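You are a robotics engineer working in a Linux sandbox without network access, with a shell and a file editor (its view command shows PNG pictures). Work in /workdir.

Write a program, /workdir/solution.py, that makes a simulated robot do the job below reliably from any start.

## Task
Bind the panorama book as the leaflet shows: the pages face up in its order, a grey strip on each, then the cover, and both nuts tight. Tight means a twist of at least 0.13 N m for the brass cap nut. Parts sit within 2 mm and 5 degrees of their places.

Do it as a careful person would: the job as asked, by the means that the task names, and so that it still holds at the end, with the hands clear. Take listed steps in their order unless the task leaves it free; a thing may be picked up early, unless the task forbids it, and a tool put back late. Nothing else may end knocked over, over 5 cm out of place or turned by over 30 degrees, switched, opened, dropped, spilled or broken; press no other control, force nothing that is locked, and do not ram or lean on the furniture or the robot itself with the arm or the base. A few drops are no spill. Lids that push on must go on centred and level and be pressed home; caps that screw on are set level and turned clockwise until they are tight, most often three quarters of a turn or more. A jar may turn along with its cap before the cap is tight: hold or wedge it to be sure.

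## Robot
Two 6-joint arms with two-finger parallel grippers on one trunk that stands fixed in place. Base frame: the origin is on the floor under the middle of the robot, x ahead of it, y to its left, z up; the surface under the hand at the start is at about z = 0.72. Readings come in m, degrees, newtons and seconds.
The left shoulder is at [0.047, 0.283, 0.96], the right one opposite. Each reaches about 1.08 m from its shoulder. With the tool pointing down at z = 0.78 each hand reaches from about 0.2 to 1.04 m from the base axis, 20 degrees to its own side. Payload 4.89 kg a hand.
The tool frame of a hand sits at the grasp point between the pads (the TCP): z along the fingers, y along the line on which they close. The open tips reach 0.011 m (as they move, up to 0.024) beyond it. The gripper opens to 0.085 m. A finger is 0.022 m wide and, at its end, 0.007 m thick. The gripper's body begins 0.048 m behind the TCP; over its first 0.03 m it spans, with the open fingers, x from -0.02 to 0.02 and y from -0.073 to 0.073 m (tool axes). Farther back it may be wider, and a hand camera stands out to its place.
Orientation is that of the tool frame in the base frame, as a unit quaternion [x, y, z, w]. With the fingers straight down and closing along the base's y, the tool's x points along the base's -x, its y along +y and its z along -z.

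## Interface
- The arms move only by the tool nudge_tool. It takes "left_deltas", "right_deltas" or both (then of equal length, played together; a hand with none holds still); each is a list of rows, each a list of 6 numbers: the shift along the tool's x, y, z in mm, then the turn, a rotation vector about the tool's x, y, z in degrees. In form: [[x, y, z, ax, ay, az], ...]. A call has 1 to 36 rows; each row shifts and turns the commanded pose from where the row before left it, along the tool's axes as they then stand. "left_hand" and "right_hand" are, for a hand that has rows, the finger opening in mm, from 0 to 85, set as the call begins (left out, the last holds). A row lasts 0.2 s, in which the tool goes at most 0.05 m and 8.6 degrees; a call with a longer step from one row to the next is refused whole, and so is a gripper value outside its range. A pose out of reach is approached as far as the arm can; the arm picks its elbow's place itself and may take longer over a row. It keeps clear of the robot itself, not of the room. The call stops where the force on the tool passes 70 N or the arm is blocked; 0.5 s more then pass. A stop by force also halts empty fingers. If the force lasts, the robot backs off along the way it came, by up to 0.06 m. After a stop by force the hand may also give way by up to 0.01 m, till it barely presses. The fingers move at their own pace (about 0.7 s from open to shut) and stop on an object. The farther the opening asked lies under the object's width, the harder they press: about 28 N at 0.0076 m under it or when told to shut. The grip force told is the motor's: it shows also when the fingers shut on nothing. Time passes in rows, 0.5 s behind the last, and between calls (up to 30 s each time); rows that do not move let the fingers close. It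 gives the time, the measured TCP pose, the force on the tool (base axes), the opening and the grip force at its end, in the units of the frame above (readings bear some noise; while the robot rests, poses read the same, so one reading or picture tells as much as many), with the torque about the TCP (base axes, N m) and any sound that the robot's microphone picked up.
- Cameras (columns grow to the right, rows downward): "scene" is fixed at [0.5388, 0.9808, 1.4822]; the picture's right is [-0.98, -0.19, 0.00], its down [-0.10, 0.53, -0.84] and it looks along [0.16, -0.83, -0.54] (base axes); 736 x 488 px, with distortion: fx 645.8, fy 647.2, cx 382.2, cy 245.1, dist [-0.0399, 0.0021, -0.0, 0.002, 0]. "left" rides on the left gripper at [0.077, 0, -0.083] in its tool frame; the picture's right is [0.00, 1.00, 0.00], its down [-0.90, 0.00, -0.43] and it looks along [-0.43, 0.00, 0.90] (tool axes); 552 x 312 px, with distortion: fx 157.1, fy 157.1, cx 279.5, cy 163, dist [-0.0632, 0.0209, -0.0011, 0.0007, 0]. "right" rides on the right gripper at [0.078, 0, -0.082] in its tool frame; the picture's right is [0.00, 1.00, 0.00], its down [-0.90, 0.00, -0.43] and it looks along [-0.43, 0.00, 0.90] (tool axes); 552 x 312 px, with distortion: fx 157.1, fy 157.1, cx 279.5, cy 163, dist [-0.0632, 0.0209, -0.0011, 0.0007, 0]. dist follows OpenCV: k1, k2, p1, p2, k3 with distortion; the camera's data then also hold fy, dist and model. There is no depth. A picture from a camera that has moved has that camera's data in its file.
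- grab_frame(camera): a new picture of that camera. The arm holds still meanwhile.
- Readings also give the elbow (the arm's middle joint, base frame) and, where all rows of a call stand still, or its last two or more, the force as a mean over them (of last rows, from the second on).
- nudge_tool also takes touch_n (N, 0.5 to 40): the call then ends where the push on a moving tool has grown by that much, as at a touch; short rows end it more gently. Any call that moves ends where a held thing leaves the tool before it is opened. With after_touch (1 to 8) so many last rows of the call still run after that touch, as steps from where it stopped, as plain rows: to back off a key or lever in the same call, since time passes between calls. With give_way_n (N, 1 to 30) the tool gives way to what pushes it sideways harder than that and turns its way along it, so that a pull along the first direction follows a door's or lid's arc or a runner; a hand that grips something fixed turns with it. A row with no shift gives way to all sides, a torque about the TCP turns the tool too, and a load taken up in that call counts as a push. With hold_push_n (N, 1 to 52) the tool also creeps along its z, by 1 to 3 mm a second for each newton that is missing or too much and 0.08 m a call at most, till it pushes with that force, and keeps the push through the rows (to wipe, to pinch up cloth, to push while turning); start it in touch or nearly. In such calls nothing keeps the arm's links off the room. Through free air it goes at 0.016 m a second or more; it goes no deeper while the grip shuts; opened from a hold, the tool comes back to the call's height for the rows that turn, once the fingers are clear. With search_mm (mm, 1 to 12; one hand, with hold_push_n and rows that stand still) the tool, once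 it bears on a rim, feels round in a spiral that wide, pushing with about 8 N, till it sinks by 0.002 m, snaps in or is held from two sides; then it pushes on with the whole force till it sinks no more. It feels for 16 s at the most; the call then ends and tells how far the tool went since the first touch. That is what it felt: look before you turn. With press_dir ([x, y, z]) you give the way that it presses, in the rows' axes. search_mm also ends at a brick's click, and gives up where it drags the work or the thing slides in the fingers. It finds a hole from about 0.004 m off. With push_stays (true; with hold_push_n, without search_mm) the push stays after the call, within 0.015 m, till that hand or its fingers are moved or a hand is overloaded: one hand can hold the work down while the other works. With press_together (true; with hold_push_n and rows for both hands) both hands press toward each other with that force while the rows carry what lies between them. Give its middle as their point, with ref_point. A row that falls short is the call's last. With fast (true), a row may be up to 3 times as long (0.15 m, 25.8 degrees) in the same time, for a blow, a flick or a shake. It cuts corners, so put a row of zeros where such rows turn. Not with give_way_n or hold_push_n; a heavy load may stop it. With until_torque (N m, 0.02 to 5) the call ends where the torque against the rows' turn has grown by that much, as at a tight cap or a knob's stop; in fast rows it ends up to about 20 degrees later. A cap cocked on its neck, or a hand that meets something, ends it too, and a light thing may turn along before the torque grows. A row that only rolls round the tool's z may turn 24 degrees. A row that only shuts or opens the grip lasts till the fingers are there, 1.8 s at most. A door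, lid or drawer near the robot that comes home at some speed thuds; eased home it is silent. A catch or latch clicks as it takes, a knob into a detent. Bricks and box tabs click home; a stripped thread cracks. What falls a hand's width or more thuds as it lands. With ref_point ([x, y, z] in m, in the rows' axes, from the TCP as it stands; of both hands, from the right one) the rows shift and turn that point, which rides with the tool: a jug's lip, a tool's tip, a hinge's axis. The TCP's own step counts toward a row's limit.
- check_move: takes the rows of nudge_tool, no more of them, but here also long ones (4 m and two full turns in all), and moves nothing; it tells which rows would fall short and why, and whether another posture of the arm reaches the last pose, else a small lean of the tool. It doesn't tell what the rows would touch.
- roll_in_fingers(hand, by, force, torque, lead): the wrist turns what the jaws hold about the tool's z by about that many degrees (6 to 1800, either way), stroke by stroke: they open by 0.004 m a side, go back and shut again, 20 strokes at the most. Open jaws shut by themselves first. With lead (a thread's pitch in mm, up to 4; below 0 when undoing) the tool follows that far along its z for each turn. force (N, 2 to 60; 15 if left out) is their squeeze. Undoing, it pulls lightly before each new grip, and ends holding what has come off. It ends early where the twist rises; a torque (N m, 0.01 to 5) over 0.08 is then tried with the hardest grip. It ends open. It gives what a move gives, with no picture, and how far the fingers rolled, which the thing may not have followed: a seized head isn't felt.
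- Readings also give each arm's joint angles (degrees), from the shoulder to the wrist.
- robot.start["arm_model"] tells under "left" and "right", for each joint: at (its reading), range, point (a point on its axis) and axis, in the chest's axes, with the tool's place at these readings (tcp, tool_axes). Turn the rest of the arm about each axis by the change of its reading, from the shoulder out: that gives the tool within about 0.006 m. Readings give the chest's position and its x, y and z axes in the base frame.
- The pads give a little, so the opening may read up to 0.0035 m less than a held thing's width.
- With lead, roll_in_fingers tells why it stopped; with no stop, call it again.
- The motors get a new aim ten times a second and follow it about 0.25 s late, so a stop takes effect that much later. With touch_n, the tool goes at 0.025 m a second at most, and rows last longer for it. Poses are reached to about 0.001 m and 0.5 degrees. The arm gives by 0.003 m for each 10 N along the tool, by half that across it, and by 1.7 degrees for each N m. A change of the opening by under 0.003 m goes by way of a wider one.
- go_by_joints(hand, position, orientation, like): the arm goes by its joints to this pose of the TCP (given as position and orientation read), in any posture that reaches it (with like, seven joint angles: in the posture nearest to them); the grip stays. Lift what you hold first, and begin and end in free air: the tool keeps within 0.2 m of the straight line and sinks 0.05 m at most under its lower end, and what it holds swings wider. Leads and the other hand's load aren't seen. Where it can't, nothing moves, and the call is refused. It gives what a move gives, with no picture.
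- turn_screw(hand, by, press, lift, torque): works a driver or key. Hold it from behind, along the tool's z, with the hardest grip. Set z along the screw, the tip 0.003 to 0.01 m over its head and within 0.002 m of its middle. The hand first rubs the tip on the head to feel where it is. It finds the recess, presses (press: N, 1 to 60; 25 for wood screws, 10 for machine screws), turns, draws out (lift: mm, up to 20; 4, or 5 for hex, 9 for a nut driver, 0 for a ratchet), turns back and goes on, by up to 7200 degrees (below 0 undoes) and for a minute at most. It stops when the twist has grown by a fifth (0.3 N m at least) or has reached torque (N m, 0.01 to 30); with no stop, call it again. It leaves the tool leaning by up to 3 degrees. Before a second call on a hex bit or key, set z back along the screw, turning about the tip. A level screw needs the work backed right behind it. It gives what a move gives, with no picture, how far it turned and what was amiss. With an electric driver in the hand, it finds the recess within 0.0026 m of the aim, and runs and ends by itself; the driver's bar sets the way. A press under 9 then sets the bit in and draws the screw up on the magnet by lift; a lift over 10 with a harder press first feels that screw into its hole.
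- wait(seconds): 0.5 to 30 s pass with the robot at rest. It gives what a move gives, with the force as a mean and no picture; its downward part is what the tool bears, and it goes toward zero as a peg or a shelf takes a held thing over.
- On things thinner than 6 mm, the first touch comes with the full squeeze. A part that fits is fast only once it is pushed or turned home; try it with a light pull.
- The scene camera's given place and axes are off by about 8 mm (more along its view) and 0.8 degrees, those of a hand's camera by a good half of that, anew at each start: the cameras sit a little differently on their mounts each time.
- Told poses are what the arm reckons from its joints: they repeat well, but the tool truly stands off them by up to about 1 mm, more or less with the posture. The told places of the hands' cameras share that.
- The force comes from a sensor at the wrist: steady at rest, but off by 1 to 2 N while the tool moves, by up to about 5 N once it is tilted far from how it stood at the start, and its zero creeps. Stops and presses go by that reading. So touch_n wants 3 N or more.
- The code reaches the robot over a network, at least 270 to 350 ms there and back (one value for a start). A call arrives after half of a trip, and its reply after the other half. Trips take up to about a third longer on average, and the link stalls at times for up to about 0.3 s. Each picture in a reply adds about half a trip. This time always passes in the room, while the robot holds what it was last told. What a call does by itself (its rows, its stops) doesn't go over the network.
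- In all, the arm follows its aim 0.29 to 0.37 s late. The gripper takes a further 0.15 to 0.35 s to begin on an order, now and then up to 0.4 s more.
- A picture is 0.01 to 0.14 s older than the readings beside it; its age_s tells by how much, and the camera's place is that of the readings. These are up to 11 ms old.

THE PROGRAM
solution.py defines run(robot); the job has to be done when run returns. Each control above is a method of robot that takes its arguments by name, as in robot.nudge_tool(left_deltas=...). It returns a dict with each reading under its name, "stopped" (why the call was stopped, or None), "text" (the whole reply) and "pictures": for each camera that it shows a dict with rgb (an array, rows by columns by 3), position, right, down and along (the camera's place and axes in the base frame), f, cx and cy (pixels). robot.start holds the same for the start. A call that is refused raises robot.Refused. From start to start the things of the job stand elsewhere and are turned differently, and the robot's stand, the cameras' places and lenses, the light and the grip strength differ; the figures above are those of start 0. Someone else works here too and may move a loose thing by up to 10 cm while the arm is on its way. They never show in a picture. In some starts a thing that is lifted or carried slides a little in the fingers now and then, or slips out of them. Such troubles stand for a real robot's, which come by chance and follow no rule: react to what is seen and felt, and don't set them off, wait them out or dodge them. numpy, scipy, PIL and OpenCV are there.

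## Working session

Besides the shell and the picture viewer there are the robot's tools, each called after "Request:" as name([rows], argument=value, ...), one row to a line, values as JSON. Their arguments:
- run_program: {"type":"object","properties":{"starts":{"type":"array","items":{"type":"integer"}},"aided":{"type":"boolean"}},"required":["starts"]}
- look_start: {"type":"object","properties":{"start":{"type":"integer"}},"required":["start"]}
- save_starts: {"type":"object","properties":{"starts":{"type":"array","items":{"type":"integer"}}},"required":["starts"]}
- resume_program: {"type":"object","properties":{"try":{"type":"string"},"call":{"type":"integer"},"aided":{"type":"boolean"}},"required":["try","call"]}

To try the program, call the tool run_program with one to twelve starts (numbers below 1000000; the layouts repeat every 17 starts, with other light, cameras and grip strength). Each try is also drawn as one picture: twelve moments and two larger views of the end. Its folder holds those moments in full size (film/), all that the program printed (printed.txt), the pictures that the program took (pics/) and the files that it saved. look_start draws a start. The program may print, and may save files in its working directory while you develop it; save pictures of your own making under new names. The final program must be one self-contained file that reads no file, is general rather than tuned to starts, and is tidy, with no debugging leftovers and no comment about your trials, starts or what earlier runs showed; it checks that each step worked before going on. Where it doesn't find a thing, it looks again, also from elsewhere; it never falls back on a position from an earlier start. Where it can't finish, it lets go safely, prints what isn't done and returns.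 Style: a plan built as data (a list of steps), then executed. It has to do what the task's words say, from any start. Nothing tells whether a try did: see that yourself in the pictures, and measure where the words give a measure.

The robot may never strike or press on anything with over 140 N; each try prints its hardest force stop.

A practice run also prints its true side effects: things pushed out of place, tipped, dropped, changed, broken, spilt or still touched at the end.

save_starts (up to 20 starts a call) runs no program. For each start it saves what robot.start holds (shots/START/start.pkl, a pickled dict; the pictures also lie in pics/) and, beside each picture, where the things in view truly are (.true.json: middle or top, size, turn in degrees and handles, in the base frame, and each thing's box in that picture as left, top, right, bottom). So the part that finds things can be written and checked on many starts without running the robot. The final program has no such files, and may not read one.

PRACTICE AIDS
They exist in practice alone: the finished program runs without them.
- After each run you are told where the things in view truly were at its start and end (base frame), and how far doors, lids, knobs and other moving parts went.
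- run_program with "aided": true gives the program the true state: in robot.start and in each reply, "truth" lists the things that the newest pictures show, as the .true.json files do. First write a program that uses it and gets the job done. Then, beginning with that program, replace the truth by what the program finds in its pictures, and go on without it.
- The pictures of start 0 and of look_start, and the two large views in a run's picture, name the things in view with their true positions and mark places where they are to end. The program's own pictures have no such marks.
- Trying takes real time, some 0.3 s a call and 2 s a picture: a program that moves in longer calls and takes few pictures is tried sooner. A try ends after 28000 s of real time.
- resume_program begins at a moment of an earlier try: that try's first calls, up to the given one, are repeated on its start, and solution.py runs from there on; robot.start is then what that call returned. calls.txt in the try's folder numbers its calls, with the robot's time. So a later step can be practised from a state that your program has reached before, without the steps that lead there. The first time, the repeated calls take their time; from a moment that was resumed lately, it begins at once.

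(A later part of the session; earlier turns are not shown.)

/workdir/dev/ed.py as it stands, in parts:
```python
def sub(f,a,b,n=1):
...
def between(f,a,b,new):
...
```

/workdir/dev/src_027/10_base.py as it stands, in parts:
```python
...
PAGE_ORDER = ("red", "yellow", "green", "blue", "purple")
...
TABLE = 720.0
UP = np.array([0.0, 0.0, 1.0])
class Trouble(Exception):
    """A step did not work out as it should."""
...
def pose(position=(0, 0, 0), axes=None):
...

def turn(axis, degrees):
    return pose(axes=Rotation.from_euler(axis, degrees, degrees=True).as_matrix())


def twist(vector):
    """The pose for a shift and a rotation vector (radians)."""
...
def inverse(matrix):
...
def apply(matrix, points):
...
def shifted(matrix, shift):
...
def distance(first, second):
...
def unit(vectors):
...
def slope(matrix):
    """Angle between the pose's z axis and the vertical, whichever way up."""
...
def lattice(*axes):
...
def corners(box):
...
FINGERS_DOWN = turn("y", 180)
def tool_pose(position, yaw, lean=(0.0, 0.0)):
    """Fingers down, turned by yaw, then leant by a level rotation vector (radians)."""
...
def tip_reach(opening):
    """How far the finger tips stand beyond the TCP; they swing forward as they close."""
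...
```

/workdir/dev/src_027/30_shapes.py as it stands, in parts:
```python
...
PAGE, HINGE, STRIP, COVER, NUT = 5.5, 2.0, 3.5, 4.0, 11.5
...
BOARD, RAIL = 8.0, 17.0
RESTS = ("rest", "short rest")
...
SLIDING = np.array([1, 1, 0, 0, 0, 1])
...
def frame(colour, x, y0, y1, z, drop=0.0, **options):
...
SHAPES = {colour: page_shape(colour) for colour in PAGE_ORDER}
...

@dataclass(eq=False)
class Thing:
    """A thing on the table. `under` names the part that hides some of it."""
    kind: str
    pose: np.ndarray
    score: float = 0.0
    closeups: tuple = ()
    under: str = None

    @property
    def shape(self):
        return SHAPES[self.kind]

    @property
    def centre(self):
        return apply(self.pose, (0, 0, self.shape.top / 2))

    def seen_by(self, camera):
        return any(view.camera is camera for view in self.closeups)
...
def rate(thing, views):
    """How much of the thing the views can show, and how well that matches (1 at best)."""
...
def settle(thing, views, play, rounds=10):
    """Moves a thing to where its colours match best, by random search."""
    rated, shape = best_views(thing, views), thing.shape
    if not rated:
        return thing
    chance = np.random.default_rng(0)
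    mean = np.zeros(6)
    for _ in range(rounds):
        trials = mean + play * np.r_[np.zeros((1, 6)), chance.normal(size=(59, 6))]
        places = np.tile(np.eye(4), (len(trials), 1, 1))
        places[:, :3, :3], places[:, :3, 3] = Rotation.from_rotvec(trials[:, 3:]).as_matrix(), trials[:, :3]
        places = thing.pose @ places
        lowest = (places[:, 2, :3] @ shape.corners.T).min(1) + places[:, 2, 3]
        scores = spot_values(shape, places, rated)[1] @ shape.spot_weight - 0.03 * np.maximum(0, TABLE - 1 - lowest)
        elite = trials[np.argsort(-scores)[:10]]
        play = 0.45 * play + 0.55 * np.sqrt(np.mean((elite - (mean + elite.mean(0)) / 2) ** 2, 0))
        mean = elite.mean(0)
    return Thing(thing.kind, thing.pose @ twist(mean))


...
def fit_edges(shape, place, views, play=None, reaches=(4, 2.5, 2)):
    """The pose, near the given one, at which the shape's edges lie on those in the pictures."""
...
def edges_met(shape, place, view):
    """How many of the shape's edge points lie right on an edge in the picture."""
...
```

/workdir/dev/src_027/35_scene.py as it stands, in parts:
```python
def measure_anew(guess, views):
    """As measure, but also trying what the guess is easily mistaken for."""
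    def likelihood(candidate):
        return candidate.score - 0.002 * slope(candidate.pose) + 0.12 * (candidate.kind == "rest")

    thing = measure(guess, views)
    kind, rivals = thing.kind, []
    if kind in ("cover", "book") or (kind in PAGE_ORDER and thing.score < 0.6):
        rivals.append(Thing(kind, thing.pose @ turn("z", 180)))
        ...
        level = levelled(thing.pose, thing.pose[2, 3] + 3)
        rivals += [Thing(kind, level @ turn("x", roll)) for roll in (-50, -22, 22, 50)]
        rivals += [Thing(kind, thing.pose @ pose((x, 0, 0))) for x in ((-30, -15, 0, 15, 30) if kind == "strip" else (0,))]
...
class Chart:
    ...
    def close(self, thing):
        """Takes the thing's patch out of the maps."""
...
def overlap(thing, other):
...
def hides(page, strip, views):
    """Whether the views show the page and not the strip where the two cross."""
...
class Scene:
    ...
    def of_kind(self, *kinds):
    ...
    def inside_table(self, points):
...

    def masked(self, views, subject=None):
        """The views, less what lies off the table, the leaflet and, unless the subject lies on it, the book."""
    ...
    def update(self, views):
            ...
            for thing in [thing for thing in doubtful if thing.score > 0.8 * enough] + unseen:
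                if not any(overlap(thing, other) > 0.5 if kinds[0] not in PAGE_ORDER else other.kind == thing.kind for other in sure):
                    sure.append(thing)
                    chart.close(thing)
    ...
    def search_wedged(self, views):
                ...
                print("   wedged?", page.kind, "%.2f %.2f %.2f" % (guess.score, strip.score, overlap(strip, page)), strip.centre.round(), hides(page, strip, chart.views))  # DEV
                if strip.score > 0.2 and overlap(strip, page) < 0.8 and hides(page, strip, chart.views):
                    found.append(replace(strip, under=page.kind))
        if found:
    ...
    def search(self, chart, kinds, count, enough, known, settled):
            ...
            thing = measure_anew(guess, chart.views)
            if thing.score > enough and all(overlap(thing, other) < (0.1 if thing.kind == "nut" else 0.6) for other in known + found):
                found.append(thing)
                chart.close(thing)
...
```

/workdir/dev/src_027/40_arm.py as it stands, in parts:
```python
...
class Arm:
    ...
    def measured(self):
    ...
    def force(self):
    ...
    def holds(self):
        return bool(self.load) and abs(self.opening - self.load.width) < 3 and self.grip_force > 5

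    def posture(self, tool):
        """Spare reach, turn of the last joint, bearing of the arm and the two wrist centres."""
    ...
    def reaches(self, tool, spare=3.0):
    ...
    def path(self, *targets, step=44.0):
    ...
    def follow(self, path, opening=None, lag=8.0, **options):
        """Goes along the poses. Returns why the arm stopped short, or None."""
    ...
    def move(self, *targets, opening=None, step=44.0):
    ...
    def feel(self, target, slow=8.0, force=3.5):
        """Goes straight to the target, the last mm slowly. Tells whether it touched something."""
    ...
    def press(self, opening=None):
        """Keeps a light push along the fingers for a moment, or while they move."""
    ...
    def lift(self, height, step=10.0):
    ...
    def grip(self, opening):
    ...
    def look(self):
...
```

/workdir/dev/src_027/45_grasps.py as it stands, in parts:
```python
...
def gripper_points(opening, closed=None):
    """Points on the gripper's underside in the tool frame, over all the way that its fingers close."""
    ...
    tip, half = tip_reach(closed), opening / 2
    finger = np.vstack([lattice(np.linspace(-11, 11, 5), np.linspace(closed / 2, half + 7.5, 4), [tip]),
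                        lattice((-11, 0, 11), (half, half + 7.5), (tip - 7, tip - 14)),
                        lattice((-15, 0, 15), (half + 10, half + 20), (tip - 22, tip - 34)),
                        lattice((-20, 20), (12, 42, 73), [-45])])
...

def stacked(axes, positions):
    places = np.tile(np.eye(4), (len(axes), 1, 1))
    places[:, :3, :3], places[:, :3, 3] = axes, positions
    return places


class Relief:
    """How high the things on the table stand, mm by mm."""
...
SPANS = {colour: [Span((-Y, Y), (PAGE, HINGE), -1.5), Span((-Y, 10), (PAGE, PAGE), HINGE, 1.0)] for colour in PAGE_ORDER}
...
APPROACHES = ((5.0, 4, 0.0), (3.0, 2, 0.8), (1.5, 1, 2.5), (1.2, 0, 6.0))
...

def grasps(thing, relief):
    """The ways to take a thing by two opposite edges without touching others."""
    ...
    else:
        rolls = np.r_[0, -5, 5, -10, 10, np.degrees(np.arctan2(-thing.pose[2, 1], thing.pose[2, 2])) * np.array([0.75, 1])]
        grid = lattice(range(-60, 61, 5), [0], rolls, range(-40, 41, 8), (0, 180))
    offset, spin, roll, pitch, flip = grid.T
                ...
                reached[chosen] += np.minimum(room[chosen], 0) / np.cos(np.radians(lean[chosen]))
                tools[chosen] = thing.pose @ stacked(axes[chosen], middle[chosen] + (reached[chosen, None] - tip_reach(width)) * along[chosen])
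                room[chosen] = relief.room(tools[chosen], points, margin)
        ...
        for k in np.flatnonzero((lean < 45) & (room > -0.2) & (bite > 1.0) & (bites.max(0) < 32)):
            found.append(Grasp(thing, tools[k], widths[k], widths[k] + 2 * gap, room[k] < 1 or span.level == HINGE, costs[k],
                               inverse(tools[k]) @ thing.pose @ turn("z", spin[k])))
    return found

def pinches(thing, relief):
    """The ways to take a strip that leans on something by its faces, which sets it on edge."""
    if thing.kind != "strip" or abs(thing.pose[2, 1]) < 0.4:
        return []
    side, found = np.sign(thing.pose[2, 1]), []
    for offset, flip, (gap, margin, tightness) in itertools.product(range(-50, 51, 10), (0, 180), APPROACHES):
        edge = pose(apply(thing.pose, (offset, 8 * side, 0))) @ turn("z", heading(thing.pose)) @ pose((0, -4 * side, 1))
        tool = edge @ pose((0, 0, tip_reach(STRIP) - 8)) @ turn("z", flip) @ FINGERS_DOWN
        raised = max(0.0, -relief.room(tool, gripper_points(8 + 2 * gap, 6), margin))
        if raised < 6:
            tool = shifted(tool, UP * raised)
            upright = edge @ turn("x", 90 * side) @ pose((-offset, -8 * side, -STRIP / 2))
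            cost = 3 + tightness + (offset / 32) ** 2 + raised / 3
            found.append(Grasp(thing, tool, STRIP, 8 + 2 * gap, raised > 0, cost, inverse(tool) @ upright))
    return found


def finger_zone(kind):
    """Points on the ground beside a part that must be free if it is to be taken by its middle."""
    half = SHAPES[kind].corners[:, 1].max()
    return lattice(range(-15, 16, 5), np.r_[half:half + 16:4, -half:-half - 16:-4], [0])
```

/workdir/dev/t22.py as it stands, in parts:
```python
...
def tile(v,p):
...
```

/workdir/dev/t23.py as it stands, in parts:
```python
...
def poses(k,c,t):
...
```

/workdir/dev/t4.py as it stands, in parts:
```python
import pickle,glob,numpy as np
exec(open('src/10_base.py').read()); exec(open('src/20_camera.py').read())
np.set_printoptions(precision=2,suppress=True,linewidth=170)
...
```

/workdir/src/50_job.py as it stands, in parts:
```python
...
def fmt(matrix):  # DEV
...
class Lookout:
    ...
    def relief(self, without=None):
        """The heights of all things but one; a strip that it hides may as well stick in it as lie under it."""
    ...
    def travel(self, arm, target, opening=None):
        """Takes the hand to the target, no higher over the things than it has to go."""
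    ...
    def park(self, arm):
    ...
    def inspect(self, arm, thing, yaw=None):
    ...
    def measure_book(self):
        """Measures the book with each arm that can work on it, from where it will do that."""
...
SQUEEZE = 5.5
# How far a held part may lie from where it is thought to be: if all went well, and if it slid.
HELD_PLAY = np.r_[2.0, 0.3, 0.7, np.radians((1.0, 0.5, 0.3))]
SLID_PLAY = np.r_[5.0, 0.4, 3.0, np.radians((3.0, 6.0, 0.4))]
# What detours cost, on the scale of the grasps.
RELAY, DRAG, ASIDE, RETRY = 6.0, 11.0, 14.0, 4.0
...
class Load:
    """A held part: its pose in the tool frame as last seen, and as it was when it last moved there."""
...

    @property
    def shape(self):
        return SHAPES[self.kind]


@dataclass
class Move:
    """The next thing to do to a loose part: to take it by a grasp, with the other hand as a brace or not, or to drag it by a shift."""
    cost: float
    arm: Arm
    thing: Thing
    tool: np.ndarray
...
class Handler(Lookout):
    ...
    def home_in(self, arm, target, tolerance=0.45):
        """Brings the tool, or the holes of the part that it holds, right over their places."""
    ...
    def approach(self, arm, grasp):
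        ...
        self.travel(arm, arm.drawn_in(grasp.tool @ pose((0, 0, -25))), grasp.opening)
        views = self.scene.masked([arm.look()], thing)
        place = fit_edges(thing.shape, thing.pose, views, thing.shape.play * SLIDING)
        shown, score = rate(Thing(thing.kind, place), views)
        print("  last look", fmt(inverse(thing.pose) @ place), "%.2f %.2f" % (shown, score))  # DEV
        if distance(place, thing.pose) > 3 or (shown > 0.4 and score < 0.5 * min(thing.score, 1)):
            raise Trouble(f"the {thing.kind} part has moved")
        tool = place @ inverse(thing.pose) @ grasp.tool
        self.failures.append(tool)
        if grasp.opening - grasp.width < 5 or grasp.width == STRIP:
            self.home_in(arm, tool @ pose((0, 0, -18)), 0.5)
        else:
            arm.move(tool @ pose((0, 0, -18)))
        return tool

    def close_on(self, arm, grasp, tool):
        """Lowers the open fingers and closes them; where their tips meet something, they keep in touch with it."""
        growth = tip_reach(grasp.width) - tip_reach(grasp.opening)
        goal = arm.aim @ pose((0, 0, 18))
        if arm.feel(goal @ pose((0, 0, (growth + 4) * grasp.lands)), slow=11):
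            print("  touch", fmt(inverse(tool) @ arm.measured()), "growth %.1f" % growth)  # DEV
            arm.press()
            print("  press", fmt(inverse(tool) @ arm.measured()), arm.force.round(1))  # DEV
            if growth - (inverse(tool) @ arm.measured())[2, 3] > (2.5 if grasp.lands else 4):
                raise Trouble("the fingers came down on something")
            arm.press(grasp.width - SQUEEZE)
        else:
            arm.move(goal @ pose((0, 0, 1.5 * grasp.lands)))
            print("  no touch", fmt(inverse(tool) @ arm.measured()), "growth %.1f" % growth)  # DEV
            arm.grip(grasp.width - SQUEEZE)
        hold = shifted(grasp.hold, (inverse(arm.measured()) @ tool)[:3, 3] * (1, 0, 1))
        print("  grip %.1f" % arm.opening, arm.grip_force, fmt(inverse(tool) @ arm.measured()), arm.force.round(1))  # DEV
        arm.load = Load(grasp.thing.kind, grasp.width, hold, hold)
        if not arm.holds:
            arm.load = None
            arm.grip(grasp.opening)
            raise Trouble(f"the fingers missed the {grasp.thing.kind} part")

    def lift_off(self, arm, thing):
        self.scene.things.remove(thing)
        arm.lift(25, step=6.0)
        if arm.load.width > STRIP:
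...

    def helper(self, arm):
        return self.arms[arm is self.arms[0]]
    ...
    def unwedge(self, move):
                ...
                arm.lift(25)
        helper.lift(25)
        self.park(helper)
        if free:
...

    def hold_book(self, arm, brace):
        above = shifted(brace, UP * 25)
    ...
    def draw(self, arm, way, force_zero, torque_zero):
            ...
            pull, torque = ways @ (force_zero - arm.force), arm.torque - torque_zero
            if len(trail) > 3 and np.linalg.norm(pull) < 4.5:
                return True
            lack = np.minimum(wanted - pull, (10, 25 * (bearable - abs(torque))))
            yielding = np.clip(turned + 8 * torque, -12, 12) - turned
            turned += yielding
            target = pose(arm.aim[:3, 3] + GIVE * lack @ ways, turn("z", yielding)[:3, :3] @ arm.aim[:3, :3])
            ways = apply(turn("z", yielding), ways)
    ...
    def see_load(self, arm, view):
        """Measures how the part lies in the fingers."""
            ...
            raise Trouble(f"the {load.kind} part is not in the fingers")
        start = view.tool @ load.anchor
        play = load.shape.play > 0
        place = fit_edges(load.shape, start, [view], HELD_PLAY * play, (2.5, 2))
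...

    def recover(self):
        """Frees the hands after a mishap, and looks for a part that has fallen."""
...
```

View /workdir/start0/pics/000_scene.png

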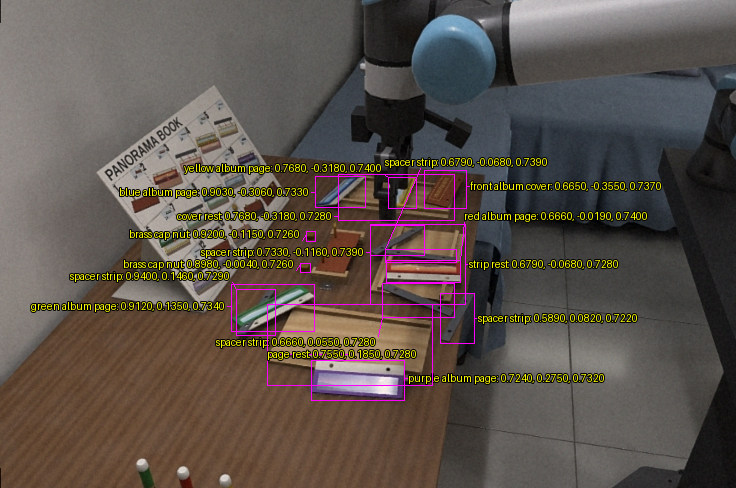

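```bash
cd /workdir/dev; grep -n -E 'draw|brace|TROUBLE|put down' ../runs/027_start51/out.txt | cut -c1-150 | head -20; grep -A32 -m1 ' draw ' ../runs/027_start51/out.txt | cut -c1-170; grep -n 'wedged?' ../runs/027_start47/out.txt | cut -c1-120 | tail -12
```

```text
130:[196]   brace (836.9 -94.7 782.8 | -105.4 -105.4 -36.3) (30.0 -4.0 24.0 | 0.0 -142.0 0.0) [26.]
131:[199]   draw [-0.53 -0.85  0.  ] [ 8. 35.] [1.2 0.5 0.6] -0.03
156:[272] TROUBLE the right arm stopped: fell short
157:[274] put down strip (679.3 -52.9 737.0 | 0.0 0.0 -1.3) roll -5 raised 2.7
158:[276] TROUBLE the left arm stopped: stopped in row 9 (left hand): the held thing left the tool; the commanded pose is now the measured one
176:[288] TROUBLE the strip part has moved
201:[303] TROUBLE the strip part has moved
230:[338] TROUBLE the strip part does not lie on the posts
248:[377] TROUBLE found no strip part that can be taken
258:[411] TROUBLE found no strip part that can be taken
268:[445] TROUBLE found no strip part that can be taken
278:[479] TROUBLE found no strip part that can be taken
288:[513] TROUBLE found no strip part that can be taken
289:[514] Stopped: found no strip part that can be taken. Not done: thread strip; thread blue; thread strip; thread purple; thread strip; thread cover
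[199]   draw [-0.53 -0.85  0.  ] [ 8. 35.] [1.2 0.5 0.6] -0.03
[200]     2 [3.  2.1] 0.16 0.0 [ 0.5 -1.9 -1.6] 16.4 [-6.0, -3.3, 35.8] None
[201]     3 [9.6 0.4] 0.08 1.3 [ 0.7 -3.  -1.6] 16.0 [-4.8, -3.6, 35.4] None
[202]     4 [6. 1.] 0.06 1.9 [ 0.4 -3.6 -1.4] 16.0 [-5.5, -3.4, 35.1] None
[203]     5 [7.8 0.5] 0.03 2.4 [ 0.  -4.1 -1.2] 16.0 [-4.8, -3.4, 35.1] None
[204]     6 [6. 3.] 0.10 2.6 [-0.5 -5.2 -1.3] 16.0 [-5.0, -4.8, 35.6] None
[205]     7 [8.  0.6] 0.08 3.4 [-0.9 -6.2 -1.2] 16.0 [-4.9, -4.6, 35.5] None
[206]     8 [7.6 0.8] 0.08 4.1 [-1.2 -6.9 -1.4] 16.0 [-4.8, -4.9, 36.1] None
[207]     9 [5.6 2.4] 0.04 4.7 [-1.6 -7.8 -1.3] 16.0 [-4.3, -4.7, 35.7] None
[208]     10 [7.5 3.5] 0.09 5.0 [-2.1 -8.9 -1.1] 16.0 [-4.7, -4.4, 35.6] None
[209]     11 [7.1 2.3] 0.10 5.8 [-2.4 -9.7 -1. ] 16.0 [-4.4, -4.2, 36.0] None
[210]     12 [7. 3.] 0.05 6.6 [ -2.5 -10.9  -1.2] 16.0 [-4.3, -4.0, 35.7] None
[211]     13 [7.5 3. ] 0.05 7.0 [ -2.9 -11.6  -1.3] 16.0 [-4.8, -4.3, 36.0] None
[213]     15 [6.9 1.4] 0.07 8.6 [ -3.6 -13.5  -0.9] 16.4 [-3.8, -4.6, 35.6] None
[218]     20 [8.5 1.7] 0.11 11.0 [ -5.  -17.7  -1.1] 16.0 [-4.6, -4.4, 34.5] None
[223]     25 [7.6 2.7] 0.17 12.0 [ -5.8 -21.   -0.9] 16.4 [-3.8, -4.0, 35.1] None
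[228]     30 [7.5 0.8] 0.11 12.0 [ -5.2 -22.4  -0.6] 16.4 [-3.5, -3.8, 34.6] None
[233]     35 [9.5 1.8] 0.13 12.0 [ -5.  -23.8  -0.9] 16.4 [-3.0, -4.1, 34.4] None
[238]     40 [7.1 0.1] 0.13 12.0 [ -4.3 -24.5  -0.7] 16.4 [-2.9, -3.5, 34.3] None
[243]     45 [7.5 3.2] 0.17 12.0 [ -3.7 -25.8  -0.8] 16.4 [-3.5, -3.5, 35.2] None
[248]     50 [ 8.1 -0.4] 0.13 12.0 [ -2.4 -26.7  -0.5] 16.4 [-3.0, -2.7, 34.7] None
[253]     55 [10.   0.8] 0.18 12.0 [ -1.2 -27.7  -0.5] 16.4 [-2.1, -1.8, 35.1] None
[258]     60 [7.3 0.7] 0.11 12.0 [ -0.5 -28.5  -0.5] 16.4 [-1.8, -2.8, 35.2] None
[263]     65 [ 4.7 -0. ] 0.13 12.0 [  0.  -29.2  -0.2] 16.4 [-2.2, -2.6, 34.0] None
[268]     70 [6.4 0.1] 0.14 12.0 [  1.1 -29.8  -0.3] 16.4 [-1.2, -2.5, 33.5] None
[272] TROUBLE the right arm stopped: fell short
[274] put down strip (679.3 -52.9 737.0 | 0.0 0.0 -1.3) roll -5 raised 2.7
[276] TROUBLE the left arm stopped: stopped in row 9 (left hand): the held thing left the tool; the commanded pose is now the measured one
[281]    wedged? red 0.36 0.69 0.00 [ 734. -116.  743.] False
[281]    wedged? red 0.28 0.34 0.42 [842. -95. 743.] False
[281]    wedged? red 0.15 0.41 0.75 [837. -22. 743.] False
[281]    wedged? yellow 0.38 0.34 0.43 [835. -90. 748.] False
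[281]    wedged? yellow 0.19 0.33 0.00 [ 731. -121.  748.] False
105:[183]    wedged? yellow 0.37 0.31 0.00 [916.  14. 749.] False
108:[188]    wedged? red 0.65 0.31 0.00 [912.  21. 744.] False
109:[188]    wedged? red 0.16 0.35 0.00 [859.  92. 744.] False
110:[188]    wedged? yellow 0.57 0.29 0.00 [905.  25. 749.] False
111:[188]    wedged? yellow 0.13 0.12 0.00 [882.  89. 749.] False
131:[213]    wedged? red 0.43 0.32 0.33 [ 788. -106.  744.] False
132:[213]    wedged? yellow 0.47 0.56 0.37 [ 790. -106.  749.] True
133:[213]    wedged? green 0.47 0.57 0.37 [ 793. -104.  755.] True
136:[218]    wedged? red 0.33 0.35 0.00 [ 742. -128.  744.] False
137:[218]    wedged? yellow 0.45 0.42 0.00 [ 744. -135.  749.] False
138:[218]    wedged? green 0.46 0.66 0.28 [ 781. -111.  755.] True
254:[385]    wedged? purple 0.16 0.37 0.43 [809. -54. 766.] True
```

```bash
cd /workdir/dev; for s in 51 58 45 47; do echo $s; grep -h 'wedged?' ../runs/027_start$s/out.txt | grep True | cut -c1-120 | head -8; done; cat t31.py | head -30
```

```text
51
[185]    wedged? yellow 0.43 0.47 0.45 [827. -79. 748.] True
[185]    wedged? green 0.41 0.61 0.45 [827. -78. 754.] True
[189]    wedged? yellow 0.42 0.37 0.45 [824. -75. 748.] True
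[189]    wedged? green 0.41 0.60 0.43 [826. -78. 754.] True
[286]    wedged? green 0.12 0.36 0.40 [837. -90. 754.] True
[293]    wedged? yellow 0.12 0.18 0.42 [839. -91. 748.] True
[297]    wedged? red 0.40 0.40 0.38 [847. -88. 743.] True
[297]    wedged? green 0.40 0.50 0.40 [838. -89. 754.] True
58
[151]    wedged? red 0.42 0.40 0.25 [801.  -3. 743.] True
[151]    wedged? yellow 0.48 0.51 0.22 [801.  -5. 749.] True
[156]    wedged? red 0.49 0.53 0.25 [800.  -2. 743.] True
[156]    wedged? yellow 0.55 0.64 0.18 [801.  -5. 749.] True
[239]    wedged? green 0.42 0.20 0.07 [802.  -6. 754.] True
[343]    wedged? green 0.20 0.33 0.12 [805. -13. 754.] True
[343]    wedged? blue 0.12 0.27 0.27 [807.  -3. 760.] True
[435]    wedged? blue 0.22 0.03 0.20 [806. -39. 760.] True
45
47
[213]    wedged? yellow 0.47 0.56 0.37 [ 790. -106.  749.] True
[213]    wedged? green 0.47 0.57 0.37 [ 793. -104.  755.] True
[218]    wedged? green 0.46 0.66 0.28 [ 781. -111.  755.] True
[385]    wedged? purple 0.16 0.37 0.43 [809. -54. 766.] True
from ds import *
for s,c in ((6,(781,-56)),(5,(797,-159)),(5,(1007,-69))):
    V,cams,T,_=load(s); sv=[v for h in V for v in V[h] if v.tag=='survey']
    sc=Scene(sv); sc.update(sv); t=min(sc.of_kind('strip'),key=lambda t:np.linalg.norm(t.centre[:2]-c)); print(s,t.centre,slope(t.pose),t.score)
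    cl=[v for h in V for v in V[h] if v.tag.startswith('spacer strip[%g'%(c[0]/1000))]
    print(len(cl),[v.pose[:3,3].round() for v in cl])
    if cl: sc.review(t,cl[:2]); t=min(sc.of_kind('strip'),key=lambda t:np.linalg.norm(t.centre[:2]-c)); print('  close',t.centre,slope(t.pose),t.score)
    class R: start=pickle.load(open('/workdir/shots/0/start.pkl','rb'))
    job=Binder(R); job.scene=sc; job.books={a.side:sc.fixed['book'].pose for a in job.arms if s!=5 or a.side=='right'}
    for m in job.moves(t,job.way_in): print('   ',m.thing.kind,m.arm.side,'%.1f'%m.cost,m.shift if m.shift is not None else '', m.grasp and (m.grasp.width,m.grasp.opening,fmt(inverse(m.thing.pose)@m.tool@FINGERS_DOWN)))
```

```bash
cd /workdir/dev; cat > p1.py <<'EOF'
from ed import *
sub('45_grasps.py','''    finger = np.vstack([lattice(np.linspace(-11, 11, 5), np.linspace(closed / 2, half + 7.5, 4), [tip]),
                        lattice((-11, 0, 11), (half, half + 7.5), (tip - 7, tip - 14)),
''','''    finger = np.vstack([lattice(np.linspace(-11, 11, 5), np.linspace(closed / 2, half + 7.2, 4), [tip]),
                        *(lattice((-11, 0, 11), (half, half + 7 + 0.4 * rise), [tip - rise]) for rise in (4, 8, 12, 17)),
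''')
between('45_grasps.py','@dataclass\nclass Grasp','def grasps','''@dataclass
class Grasp:
    """A way to take a thing.

    `lands` tells if the tips go down on something, `slack` how far short they may stop, and `hold` is
    the thing's pose in the tool frame.
    """
    thing: Thing
    tool: np.ndarray
    width: float
    opening: float
    lands: bool
    slack: float
    cost: float
    hold: np.ndarray


''')
sub('45_grasps.py','''        rolls = np.r_[0, -5, 5, -10, 10, np.degrees(np.arctan2(-thing.pose[2, 1], thing.pose[2, 2])) * np.array([0.75, 1])]
''','''        upright = np.degrees(np.arctan2(-thing.pose[2, 1], thing.pose[2, 2]))
        rolls = np.r_[0, -5, 5, -10, 10, np.clip((0.75 * upright, upright), -25, 25)]
''')
sub('45_grasps.py','''            found.append(Grasp(thing, tools[k], widths[k], widths[k] + 2 * gap, room[k] < 1 or span.level == HINGE, costs[k],
''','''            lands = room[k] < 1 or span.level == HINGE
            found.append(Grasp(thing, tools[k], widths[k], widths[k] + 2 * gap, lands, 2.5 if lands else 4.0, costs[k],
''')
between('45_grasps.py','def pinches','def finger_zone','''def pinches(thing, relief):
    """The ways to take a part that leans steeply by its two faces, at its upper edge. It lines up with the fingers as they close."""
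    steepness = np.degrees(np.arctan2(abs(thing.pose[2, 1]), thing.pose[2, 2]))
    if thing.kind == "nut" or steepness < 24:
        return []
    side, half = np.sign(thing.pose[2, 1]), thing.shape.corners[:, 1].max()
    thickness, depth = SPANS[thing.kind][0].tops[int(side > 0)], min(half + 1, 14)
    grid, found = lattice(range(-50, 51, 10), range(-30, 31, 10), (0, 180)), []
    offset, pitch, flip = grid.T
    edges = thing.pose @ stacked(np.tile(np.eye(3), (len(grid), 1, 1)), np.c_[offset, np.full((len(grid), 2), (side * half, thickness / 2))])
    axes = Rotation.from_euler("ZXZ", np.c_[pitch, np.full(len(grid), -90 * side), flip], degrees=True).as_matrix()
    fingers = stacked(axes, 0) @ pose((0, 0, tip_reach(thickness) - depth)) @ FINGERS_DOWN
    for lean, (gap, margin, tightness) in itertools.product(range(-20, 51, 10), APPROACHES):
        skew = 90 - steepness - lean
        if not -6 < skew < (70 if thing.kind == "strip" else 32):
            continue
        sway = min(depth * np.tan(np.radians(skew)), 2 * half * np.sin(np.radians(skew)))
        lined_up = edges @ turn("x", side * skew) @ pose((0, 0, sway / 2))
        opening, tools = thickness + abs(sway) + 2 * gap + 2, lined_up @ fingers
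        points, back = gripper_points(opening, thickness), np.zeros(len(grid))
        for _ in range(3):
            room = relief.room(tools @ stacked(np.tile(np.eye(3), (len(grid), 1, 1)), -back[:, None] * UP), points, margin) - 1
            back += np.maximum(room, -20).clip(max=0) / tools[:, 2, 2]
        costs = (3 + tightness + (offset / 32) ** 2 + (pitch / 22) ** 2 + (lean / 30) ** 2 + back / 3
                 + (skew / (50 if thing.kind == "strip" else 14)) ** 2)
        for k in np.flatnonzero((room > -0.3) & (back < 0.6 * depth) & (tools[:, 2, 2] < -0.55)):
            tool = tools[k] @ pose((0, 0, -back[k]))
            hold = inverse(tool) @ lined_up[k] @ inverse(edges[k]) @ thing.pose
            found.append(Grasp(thing, tool, thickness, opening, False, depth - back[k] - 2.5, costs[k], hold))
    return found


''')
sub('45_grasps.py','''def stacked(axes, positions):
    places = np.tile(np.eye(4), (len(axes), 1, 1))
    places[:, :3, :3], places[:, :3, 3] = axes, positions
    return places


''','')
sub('10_base.py','''def turn(axis, degrees):''','''def poses(positions, axes=np.eye(3)):
    matrices = np.tile(np.eye(4), (len(positions), 1, 1))
    matrices[:, :3, :3], matrices[:, :3, 3] = axes, positions
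    return matrices


def turn(axis, degrees):''')
sub('45_grasps.py','stacked(axes[chosen], middle[chosen] + (reached[chosen, None] - tip_reach(width)) * along[chosen])','poses(middle[chosen] + (reached[chosen, None] - tip_reach(width)) * along[chosen], axes[chosen])')
sub('45_grasps.py','stacked(np.tile(np.eye(3), (len(grid), 1, 1)), ','poses(',2)
sub('45_grasps.py','stacked(axes, 0)','poses(0 * grid, axes)')
sub('30_shapes.py','''        places = np.tile(np.eye(4), (len(trials), 1, 1))
        places[:, :3, :3], places[:, :3, 3] = Rotation.from_rotvec(trials[:, 3:]).as_matrix(), trials[:, :3]
        places = thing.pose @ places
''','''        places = thing.pose @ poses(trials[:, :3], Rotation.from_rotvec(trials[:, 3:]).as_matrix())
''')
# scene
sub('35_scene.py','for roll in (-50, -22, 22, 50)]','for roll in (-78, -50, -22, 22, 50, 78)]')
sub('35_scene.py','''            if thing.score > enough and all(overlap(thing, other) < (0.1 if thing.kind == "nut" else 0.6) for other in known + found):
''','''            if thing.score > enough and self.possible(thing, known + found):
''')
sub('35_scene.py','''                if not any(overlap(thing, other) > 0.5 if kinds[0] not in PAGE_ORDER else other.kind == thing.kind for other in sure):
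''','''                if all(other.kind != thing.kind for other in sure) if kinds[0] in PAGE_ORDER else self.possible(thing, sure):
''')
sub('35_scene.py','''    def masked(self, views, subject=None):''','''    def possible(self, thing, others):
        """Whether a thing can lie as it seems to: on the table, and not where one of the others is."""
        limit = {"nut": 0.1, "strip": 0.35}.get(thing.kind, 0.6)
        return (np.mean(self.inside_table(apply(thing.pose, thing.shape.sole)[None]) > 0) > 0.3
                and all(overlap(thing, other) < limit for other in others))

    def masked(self, views, subject=None):''')
sub('35_scene.py','''                if strip.score > 0.2 and overlap(strip, page) < 0.8 and hides(page, strip, chart.views):
''','''                sticks_out = np.max(np.abs(apply(inverse(page.pose) @ strip.pose, strip.shape.corners))[:, :2] - (X, Y)) > 16
                if strip.score > 0.2 and sticks_out and hides(page, strip, chart.views):
''')
EOF
python3 p1.py; grep -n 'poses\b' ../src/*.py | cut -c1-160
```

```text
../src/10_base.py:5:Lengths are in mm and poses are 4 x 4 matrices in the base frame unless said otherwise.
../src/10_base.py:43:def poses(positions, axes=np.eye(3)):
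../src/20_camera.py:102:                poses = told @ twist(x)
../src/20_camera.py:103:                skew = unit(np.cross(np.einsum("nij,nj->ni", poses[first, :3, :3], rays),
../src/20_camera.py:104:                                     np.einsum("nij,nj->ni", poses[second, :3, :3], partners)))
../src/20_camera.py:105:                gaps = np.sum(skew * (poses[first, :3, 3] - poses[second, :3, 3]), 1)
../src/30_shapes.py:174:    """For each of several poses and each spot of the shape: how well it is seen, and in its colour."""
../src/30_shapes.py:206:        places = thing.pose @ poses(trials[:, :3], Rotation.from_rotvec(trials[:, 3:]).as_matrix())
../src/40_arm.py:92:        poses = [self.aim]
../src/40_arm.py:94:            poses += self.between(poses[-1], target, step, 7.5)
../src/40_arm.py:95:        return poses
../src/40_arm.py:98:        """Goes along the poses. Returns why the arm stopped short, or None."""
../src/45_grasps.py:21:    """How far a hand in each of these poses stays from a hand in the other pose."""
../src/45_grasps.py:127:                tools[chosen] = thing.pose @ poses(middle[chosen] + (reached[chosen, None] - tip_reach(width)) * along[chosen], axes[cho
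../src/45_grasps.py:149:    edges = thing.pose @ poses(np.c_[offset, np.full((len(grid), 2), (side * half, thickness / 2))])
../src/45_grasps.py:151:    fingers = poses(0 * grid, axes) @ pose((0, 0, tip_reach(thickness) - depth)) @ FINGERS_DOWN
../src/45_grasps.py:161:            room = relief.room(tools @ poses(-back[:, None] * UP), points, margin) - 1
../src/50_job.py:55:        """Two poses from which the hand's camera sees a place well."""
../src/50_job.py:384:        """The poses in which this arm's shut fingers can hold the book down, the most central and upright first."""
../src/50_job.py:470:        """Level poses in which a part can lie by itself, each with a cost."""
../src/50_job.py:477:        poses = np.array([place for _, place in places])
../src/50_job.py:479:        free = (self.relief().room(poses, points, 5) > -0.5) & (np.abs(poses[:, 1, 3]) < 400)
../src/50_job.py:481:                if self.scene.inside_table(apply(poses[k], SHAPES[kind].corners)[None]).min() > 8]
../src/50_job.py:544:    """The poses in which a flat part fits on the posts, with its underside this far over the back cover."""
```

```bash
cd /workdir/dev; cat > p2.py <<'EOF'
from ed import *
sub('20_camera.py','''                poses = told @ twist(x)
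                skew = unit(np.cross(np.einsum("nij,nj->ni", poses[first, :3, :3], rays),
                                     np.einsum("nij,nj->ni", poses[second, :3, :3], partners)))
                gaps = np.sum(skew * (poses[first, :3, 3] - poses[second, :3, 3]), 1)
''','''                eyes = told @ twist(x)
                skew = unit(np.cross(np.einsum("nij,nj->ni", eyes[first, :3, :3], rays),
                                     np.einsum("nij,nj->ni", eyes[second, :3, :3], partners)))
                gaps = np.sum(skew * (eyes[first, :3, 3] - eyes[second, :3, 3]), 1)
''')
sub('40_arm.py','''        poses = [self.aim]
        for target in targets:
            poses += self.between(poses[-1], target, step, 7.5)
        return poses
''','''        path = [self.aim]
        for target in targets:
            path += self.between(path[-1], target, step, 7.5)
        return path
''')
sub('40_arm.py','''        return bool(self.load) and abs(self.opening - self.load.width) < 3 and self.grip_force > 5
''','''        return bool(self.load) and -min(3, 0.7 * self.load.width) < self.opening - self.load.width < 4 and self.grip_force > 5
''')
sub('50_job.py','''    @property
    def shape(self):
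        return SHAPES[self.kind]


@dataclass
class Move''','''    @property
    def shape(self):
        return SHAPES[self.kind]

    @property
    def pinched(self):
        return abs(self.hold[2, 1]) > 0.8 > abs(self.hold[1, 1])


@dataclass
class Move''')
between('50_job.py','''        views = self.scene.masked([arm.look()], thing)
''','    def helper(self','''        views = self.scene.masked([arm.look()], thing)
        place = thing.pose if slope(thing.pose) > 40 else fit_edges(thing.shape, thing.pose, views, thing.shape.play * SLIDING)
        shown, score = rate(Thing(thing.kind, place), views)
        print("  last look", fmt(inverse(thing.pose) @ place), "%.2f %.2f" % (shown, score))  # DEV
        if distance(place, thing.pose) > 3 or (shown > 0.4 and score < 0.5 * min(thing.score, 1) and slope(place) < 40):
            raise Trouble(f"the {thing.kind} part has moved")
        tool = place @ inverse(thing.pose) @ grasp.tool
        self.failures.append(tool)
        if grasp.opening - grasp.width < 5 or grasp.width < 10:
            self.home_in(arm, tool @ pose((0, 0, -18)), 0.5)
        else:
            arm.move(tool @ pose((0, 0, -18)))
        return tool

    def close_on(self, arm, grasp, tool):
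        """Lowers the open fingers and closes them; where their tips meet something, they keep in touch with it."""
        def short():
            return tip_reach(grasp.width) - tip_reach(arm.opening) - (inverse(tool) @ arm.measured())[2, 3]

        growth = tip_reach(grasp.width) - tip_reach(grasp.opening)
        goal = arm.aim @ pose((0, 0, 18))
        if arm.feel(goal @ pose((0, 0, (growth + 4) * grasp.lands)), slow=11):
            print("  touch", fmt(inverse(tool) @ arm.measured()), "growth %.1f" % growth)  # DEV
            arm.press()
            print("  press", fmt(inverse(tool) @ arm.measured()), arm.force.round(1), "short %.1f" % short())  # DEV
            if short() > 1 and grasp.opening - grasp.width > 5.5 and grasp.width > 10:
                arm.press(grasp.width + 2)
                arm.press()
                print("  press", fmt(inverse(tool) @ arm.measured()), arm.force.round(1), "short %.1f" % short())  # DEV
            if short() > grasp.slack:
                raise Trouble("the fingers came down on something")
            arm.press(grasp.width - SQUEEZE)
        else:
            arm.move(goal @ pose((0, 0, 1.5 * grasp.lands)))
            print("  no touch", fmt(inverse(tool) @ arm.measured()), "growth %.1f" % growth)  # DEV
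            arm.grip(grasp.width - SQUEEZE)
        hold = shifted(grasp.hold, (inverse(arm.measured()) @ tool)[:3, 3] * (1, 0, 1))
        print("  grip %.1f" % arm.opening, arm.grip_force, fmt(inverse(tool) @ arm.measured()), arm.force.round(1))  # DEV
        arm.load = Load(grasp.thing.kind, grasp.width, hold, hold)
        if not arm.holds:
            arm.load = None
            arm.grip(grasp.opening)
            raise Trouble(f"the fingers missed the {grasp.thing.kind} part")

    def lift_off(self, arm, thing):
        self.scene.things.remove(thing)
        arm.lift(25, step=6.0)
        self.see_load(arm, arm.look())
        self.failures.pop()

''')
between('50_job.py','        helper.lift(25)\n','    def hold_book','''        helper.follow(helper.path(shifted(helper.aim, UP * 45), step=10.0), lag=50)
        helper.aim = helper.measured()
        self.park(helper)
        if free:
            view = arm.look()
            slid = settle(Thing("strip", view.tool @ arm.load.hold), [view], DRAWN_PLAY)
            arm.load.hold = arm.load.anchor = inverse(view.tool) @ slid.pose
            self.lift_off(arm, strip)
            self.put_down(arm, self.arms)
            self.measure_book()
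        else:
            self.inspect(arm, strip)

''')
sub('50_job.py','''            if len(trail) > 3 and np.linalg.norm(pull) < 4.5:
                return True
''','''            if len(trail) > 3 and np.linalg.norm(pull) < 4.5:
                print("    probe", pull.round(1))  # DEV
                if not arm.feel(shifted(arm.aim, 12 * way + 8 * UP), slow=15, force=5):
                    return arm.holds
                arm.follow(arm.path(trail[-1], step=2.0), lag=30)
''')
sub('50_job.py','''# What detours cost''','''DRAWN_PLAY = np.r_[18.0, 0.3, 1.0, np.radians((2.0, 2.0, 0.3))]
# What detours cost''')
sub('50_job.py','''is thought to be: if all went well, and if it slid.''','''is thought to be: if all went well, if it slid, and after a long pull.''')
between('50_job.py','        start = view.tool @ load.anchor\n','    def recover','''        if load.pinched:
            return
        start = view.tool @ load.anchor
        play = load.shape.play > 0
        place = fit_edges(load.shape, start, [view], HELD_PLAY * play, (2.5, 2))
        slid = settle(Thing(load.kind, start), [view], SLID_PLAY * play).pose
        slid = fit_edges(load.shape, slid, [view], SLID_PLAY * play)
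        met = [edges_met(load.shape, p, view) for p in (place, slid)]  # DEV
        print("    held", fmt(inverse(start) @ place), fmt(inverse(start) @ slid), "met %.0f %.0f" % tuple(met), "%.2f" % rate(Thing(load.kind, place), [view])[1])  # DEV
        leap = np.linalg.norm(apply(slid, load.shape.corners) - apply(place, load.shape.corners), axis=1).max()
        if load.kind == "nut":
            place = slid
        elif edges_met(load.shape, slid, view) > edges_met(load.shape, place, view) + 3 + 0.7 * leap:
            place, load.anchor = slid, inverse(view.tool) @ slid
        load.hold = inverse(view.tool) @ place

    def free_places(self, kind, near):
        """Level poses in which a part can lie by itself, each with a cost, the cheapest first."""
        options = [(3.0, pose((x, y, TABLE)) @ turn("z", yaw))
                   for x, y, yaw in lattice(range(620, 921, 15), range(-390, 391, 15), range(0, 360, 30))]
        for rest, flip in itertools.product(self.scene.of_kind(*RESTS), (0, 180)):
            options += [(2.0, rest.pose @ pose((x, y, BOARD)) @ turn("z", flip + 90)) for x, y in lattice(range(-30, 31, 10), range(-40, 41, 20))]
            if kind != "nut":
                options += [(0.0, rest.pose @ pose((0, y, RAIL)) @ turn("z", flip)) for y in range(-85, 86, 10)]
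        costs, places = (np.array(column) for column in zip(*options))
        relief, shape = self.relief(), SHAPES[kind]
        inside = self.scene.inside_table(np.array([apply(place, shape.corners) for place in places])).min(1)
        free = (relief.room(places, shape.sole, 4) > -0.5) & (inside > 8) & (np.abs(places[:, 1, 3]) < 400)
        costs, places = costs[free], places[free]
        costs += np.linalg.norm(places[:, :3, 3] - near, axis=1) / 100 + 8 * (relief.room(places, finger_zone(kind), 5) < -0.5)
        return sorted(zip(costs, places), key=lambda pair: pair[0])

    def put_down(self, arm, takers):
        """Lays the held part where it is easy to take again for one of these arms. If it hangs steeply, its lower edge is set down first."""
        load, relief = arm.load, self.relief()
        roll = np.degrees(np.arctan2(-load.hold[2, 1], -load.hold[2, 2]))
        edge = pose((0, -np.sign(roll) * load.shape.corners[:, 1].max(), 0))
        points = np.vstack([apply(load.hold, load.shape.corners), gripper_points(load.width + 10, load.width)])
        best = np.inf, None, None
        for cost, place in self.free_places(load.kind, arm.aim[:3, 3]):
            if cost >= best[0]:
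                break
            cost += 12 * all(taker.posture(tool_pose(place[:3, 3] + UP * 25, 0))[0] < 25 for taker in takers)
            for lean in (40, 25) if load.kind != "strip" else (25,):
                tool = place @ edge @ turn("x", roll - np.clip(roll, -lean, lean)) @ inverse(edge) @ inverse(load.hold)
                raised = max(0.0, -relief.room(tool, points, 2))
                total = cost + (raised / 5) ** 2 + (40 - lean) / 10
                if total < best[0] and arm.reaches(shifted(tool, UP * (raised + 20)), 6) and arm.reaches(tool @ pose((0, 0, -25)), 6):
                    best = total, place, shifted(tool, UP * raised)
        _, place, tool = best
        if place is None:
            raise Trouble(f"there is no room to lay the {load.kind} part down")
        print("put down", load.kind, fmt(place), "roll %.0f cost %.1f" % (roll, best[0]), fmt(inverse(place) @ tool @ load.hold))  # DEV
        self.travel(arm, shifted(tool, UP * 15))
        self.see_load(arm, arm.look())
        if arm.feel(shifted(arm.aim, -UP * (14.5 + 4 * load.pinched)), slow=10):
            arm.lift(1.5)
        self.let_go(arm, place)

    def let_go(self, arm, place):
        """Opens the fingers and takes them off a part that is to come to lie in this pose."""
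        load, arm.load = arm.load, None
        thing = Thing(load.kind, place, 0.7)
        self.scene.things.append(thing)
        arm.grip(load.width + 9)
        if load.pinched:
            arm.move(arm.aim @ pose((0, 0, -25)), step=5.0)
        arm.lift(30)
        return thing

''')
EOF
python3 p2.py; python3 mk.py; cat ds.py | head -30; timeout 550 python3 t17.py 2>&1 | cut -c1-330
```

```text
import pickle,glob,os,time,sys,numpy as np
for _f in sorted(glob.glob('/workdir/src/*.py')): exec(compile(open(_f).read(),_f,'exec'))
np.set_printoptions(precision=2,suppress=True,linewidth=190)
def rundir(s): return sorted(glob.glob('/workdir/runs/00[678]_start%d'%(s+17)))[0]
def meas(r,h): return pose(np.array(r[h+'_position'])*1000,Rotation.from_quat(r[h+'_orientation']).as_matrix())
def rd(p): return cv2.imread(p)[:,:,::-1].copy()
def load(d,calib=True):
    if isinstance(d,int): d=rundir(d)
    L=pickle.load(open(d+'/rec.pkl','rb')); s=L[0][2]; cams={}; V={'left':[],'right':[]}; last=s; T={}
    for h in V: s['pictures'][h]['rgb']=rd(d+'/pics/000_%s.png'%h); cams[h]=Camera(s['pictures'][h],meas(s,h))
    fs=sorted(f for f in glob.glob(d+'/pics/*.png') if not os.path.basename(f).startswith('000_')); i=0
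    for n,(name,k,r,tag) in enumerate(L):
        for t in r.get('truth') or []: T[(t['name'],tuple(t['centre']))]=t
        if name=='grab_frame':
            h=k['camera']; p=r['pictures'][h]; p['rgb']=rd(fs[i]); assert h in fs[i]; i+=1
            v=View(p,cams[h],last[h+'_gripper_width']*1000,meas(last,h)[:3,3]); v.tag=tag; v.call=n; v.side=h; v.last=last; V[h].append(v)
        elif 'left_position' in r: last=r
    c='/workdir/dev/cache/cal_'+os.path.basename(d)+'.pkl'
    if calib:
        if os.path.exists(c):
            for h,(a,b) in pickle.load(open(c,'rb')).items(): cams[h].fix,cams[h].told=a,b
            for h in V:
                for v in V[h]: v.clear=cams[h].clear_of_gripper(v.opening)
                if V[h]: cams[h].tone=table_tone([v for v in V[h] if v.tag=='survey'])
        else:
            for h in V:
                if V[h]: cams[h].calibrate([v for v in V[h] if v.tag=='survey'])
            pickle.dump({h:(cams[h].fix,cams[h].told) for h in V},open(c,'wb'))
    return V,cams,list(T.values()),s
def save(name,img): cv2.imwrite('/workdir/v/'+name+'.png',np.clip(img,0,255).astype(np.uint8)[:,:,::-1])
0 22s 14 redR1 strR0 yelR0 strR0 greL1w56 strL0 bluR1w56 strR0 purL3w56 strL1w16 covR0 Tr22l16 nutR0 Tr60 nutR0 PUT[700. -29. 728.] nutR0
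1 25s 16 strR1 PUT[ 825. -263.  736.] redL2w55 strR0 yelR0 strL0 greL0 strL0 bluR4w55 strL0 purL0 strL1 covR0 Tl39 nutR0 PUT[717. -40. 728.] nutL0 Tr41 nutR0 PUT[890. -90. 720.] nutR0
2 41s 14 redL0 strL0 yelR0 strR0 greL0 strL0 bluR0 strL0 purL0 strR0 covR0 Tl39 nutL0 Tr39 nutL0 PUT[711.  -1. 728.] nutR0
3 20s 14 redL0 strL1 yelR0 strR1 greL0 strL0 bluR1w38 strR3w16 purL0 strL5 covR0 Tl39 nutL0 Tr39 nutL0 PUT[719.  41. 728.] nutR0
4 20s 14 redL1w38 strR0 yelR0w56 strR0 greL0 strR0 bluL0 strR1 purL0 strL1 covR0 Tr22l16 nutL0 Tr60 nutR0 PUT[ 920. -165.  720.] nutR0
5 45s 13 redL0 PUT[740. 165. 720.] redR1w38 strR0 yelR0 strR0 greR0 DRAG[ 643. -221.  722.][-20.   0.   0.] strR0 bluR0 DRAG[ 950. -109.  722.][-57. -40.   0.] strR2 purR0 SURVEY TROUBLE found no strip part that can be taken SURVEY TROUBLE found no strip part that can be taken SURVEY TROUBLE found no strip part that can be taken
6 20s 17 redL2w38 strR0 yelR0 strL0 greL1w56 strL0 bluR0w56 DRAG[ 601. -100.  722.][-20.  -0.   0.] strR0 purL0 strR12w4 PUT[704. -28. 736.] strR0 covR0 Tr22l17 nutR0 PUT[875.  60. 720.] nutL0 Tr60 nutL0 PUT[724. -12. 728.] nutR0
7 17s 14 redL1w38 strL0 yelR1w56 strL0 greL0 strL0 bluR0 strR0 purL0 strR0 covR6w56 Tl39 nutL0 Tr40 nutL0 PUT[709.  58. 728.] nutR0
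8 18s 15 redL1w56 strR0 yelR0 strL0 greL5 strR0 bluR0 strL4 purR1w56 strR0 covR0 Tr22l17 nutR2 PUT[ 905. -135.  720.] nutR0 Tr60 nutL2 PUT[726.  -7. 728.] nutR0
9 47s 15 redL1w38 strR0 yelR0 strR0 greL0 strR0w16 bluR0 strR0 purL0 strL0 covR0 Tr22l17 nutR0 PUT[ 905. -120.  720.] nutR0 Tr60 nutL1 PUT[718. -10. 728.] nutR0
10 20s 15 DRAG[920.  92. 723.][-20.   4.   0.] redL1 strR0 yelR1w38 strL0 greL0 strR1 bluR0 strR0 purL0w56 strR0 covR0 Tr22l16 nutR0 Tr60 nutR0 PUT[ 905. -120.  720.] nutR0
11 21s 15 redL1w56 strL0 yelR0 strR0 greR1w56 strL0 bluR1w38 DRAG[ 677. -193.  722.][ -2. -20.   0.] strR0 purL0 DRAG[926.  42. 722.][-35.  -1.   0.] strL1 covR0 Tr21l17 nutR0 Tr59 nutR0
12 15s 15 redL3w38 PUT[846. 165. 736.] redL0 strR0 yelR4w55 strL0 greL0 strR0w16 bluR0 strR0 purL0 strR3 covR0 Tr23l17 nutR0 Tr60 nutL1 PUT[717. -27. 728.] nutR0
13 19s 15 redR0 strR0 yelR1w56 strR0 greL0 strR0 bluR1w38 strR0 purL0 strL1 covR2w56 Tr22l16 nutR0 PUT[ 905. -120.  720.] nutR0 Tr60 nutL1 PUT[736. 166. 728.] nutR0
14 13s 13 redL1w56 strL0 yelR0 strL0 greL0 strR0 bluR0 strL0 purL1w38 strR0 covR0 Tl84r40 nutR0 Tr85l40 nutL0
15 13s 13 redR0 strR0 yelR0 strR0 greL6w38 strL0 bluR1 strL2 purL0 strL4 covR0 Tr22l17 nutL0 Tr60 nutR0
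16 18s 15 redL0 strL0 yelR0 strR0 greL0 strR0 bluR1w38 strR0 purL0 strR4 covR0 Tl39 nutR0 PUT[717. -41. 728.] nutL0 Tr41 nutR2 PUT[890. -90. 720.] nutR0
```

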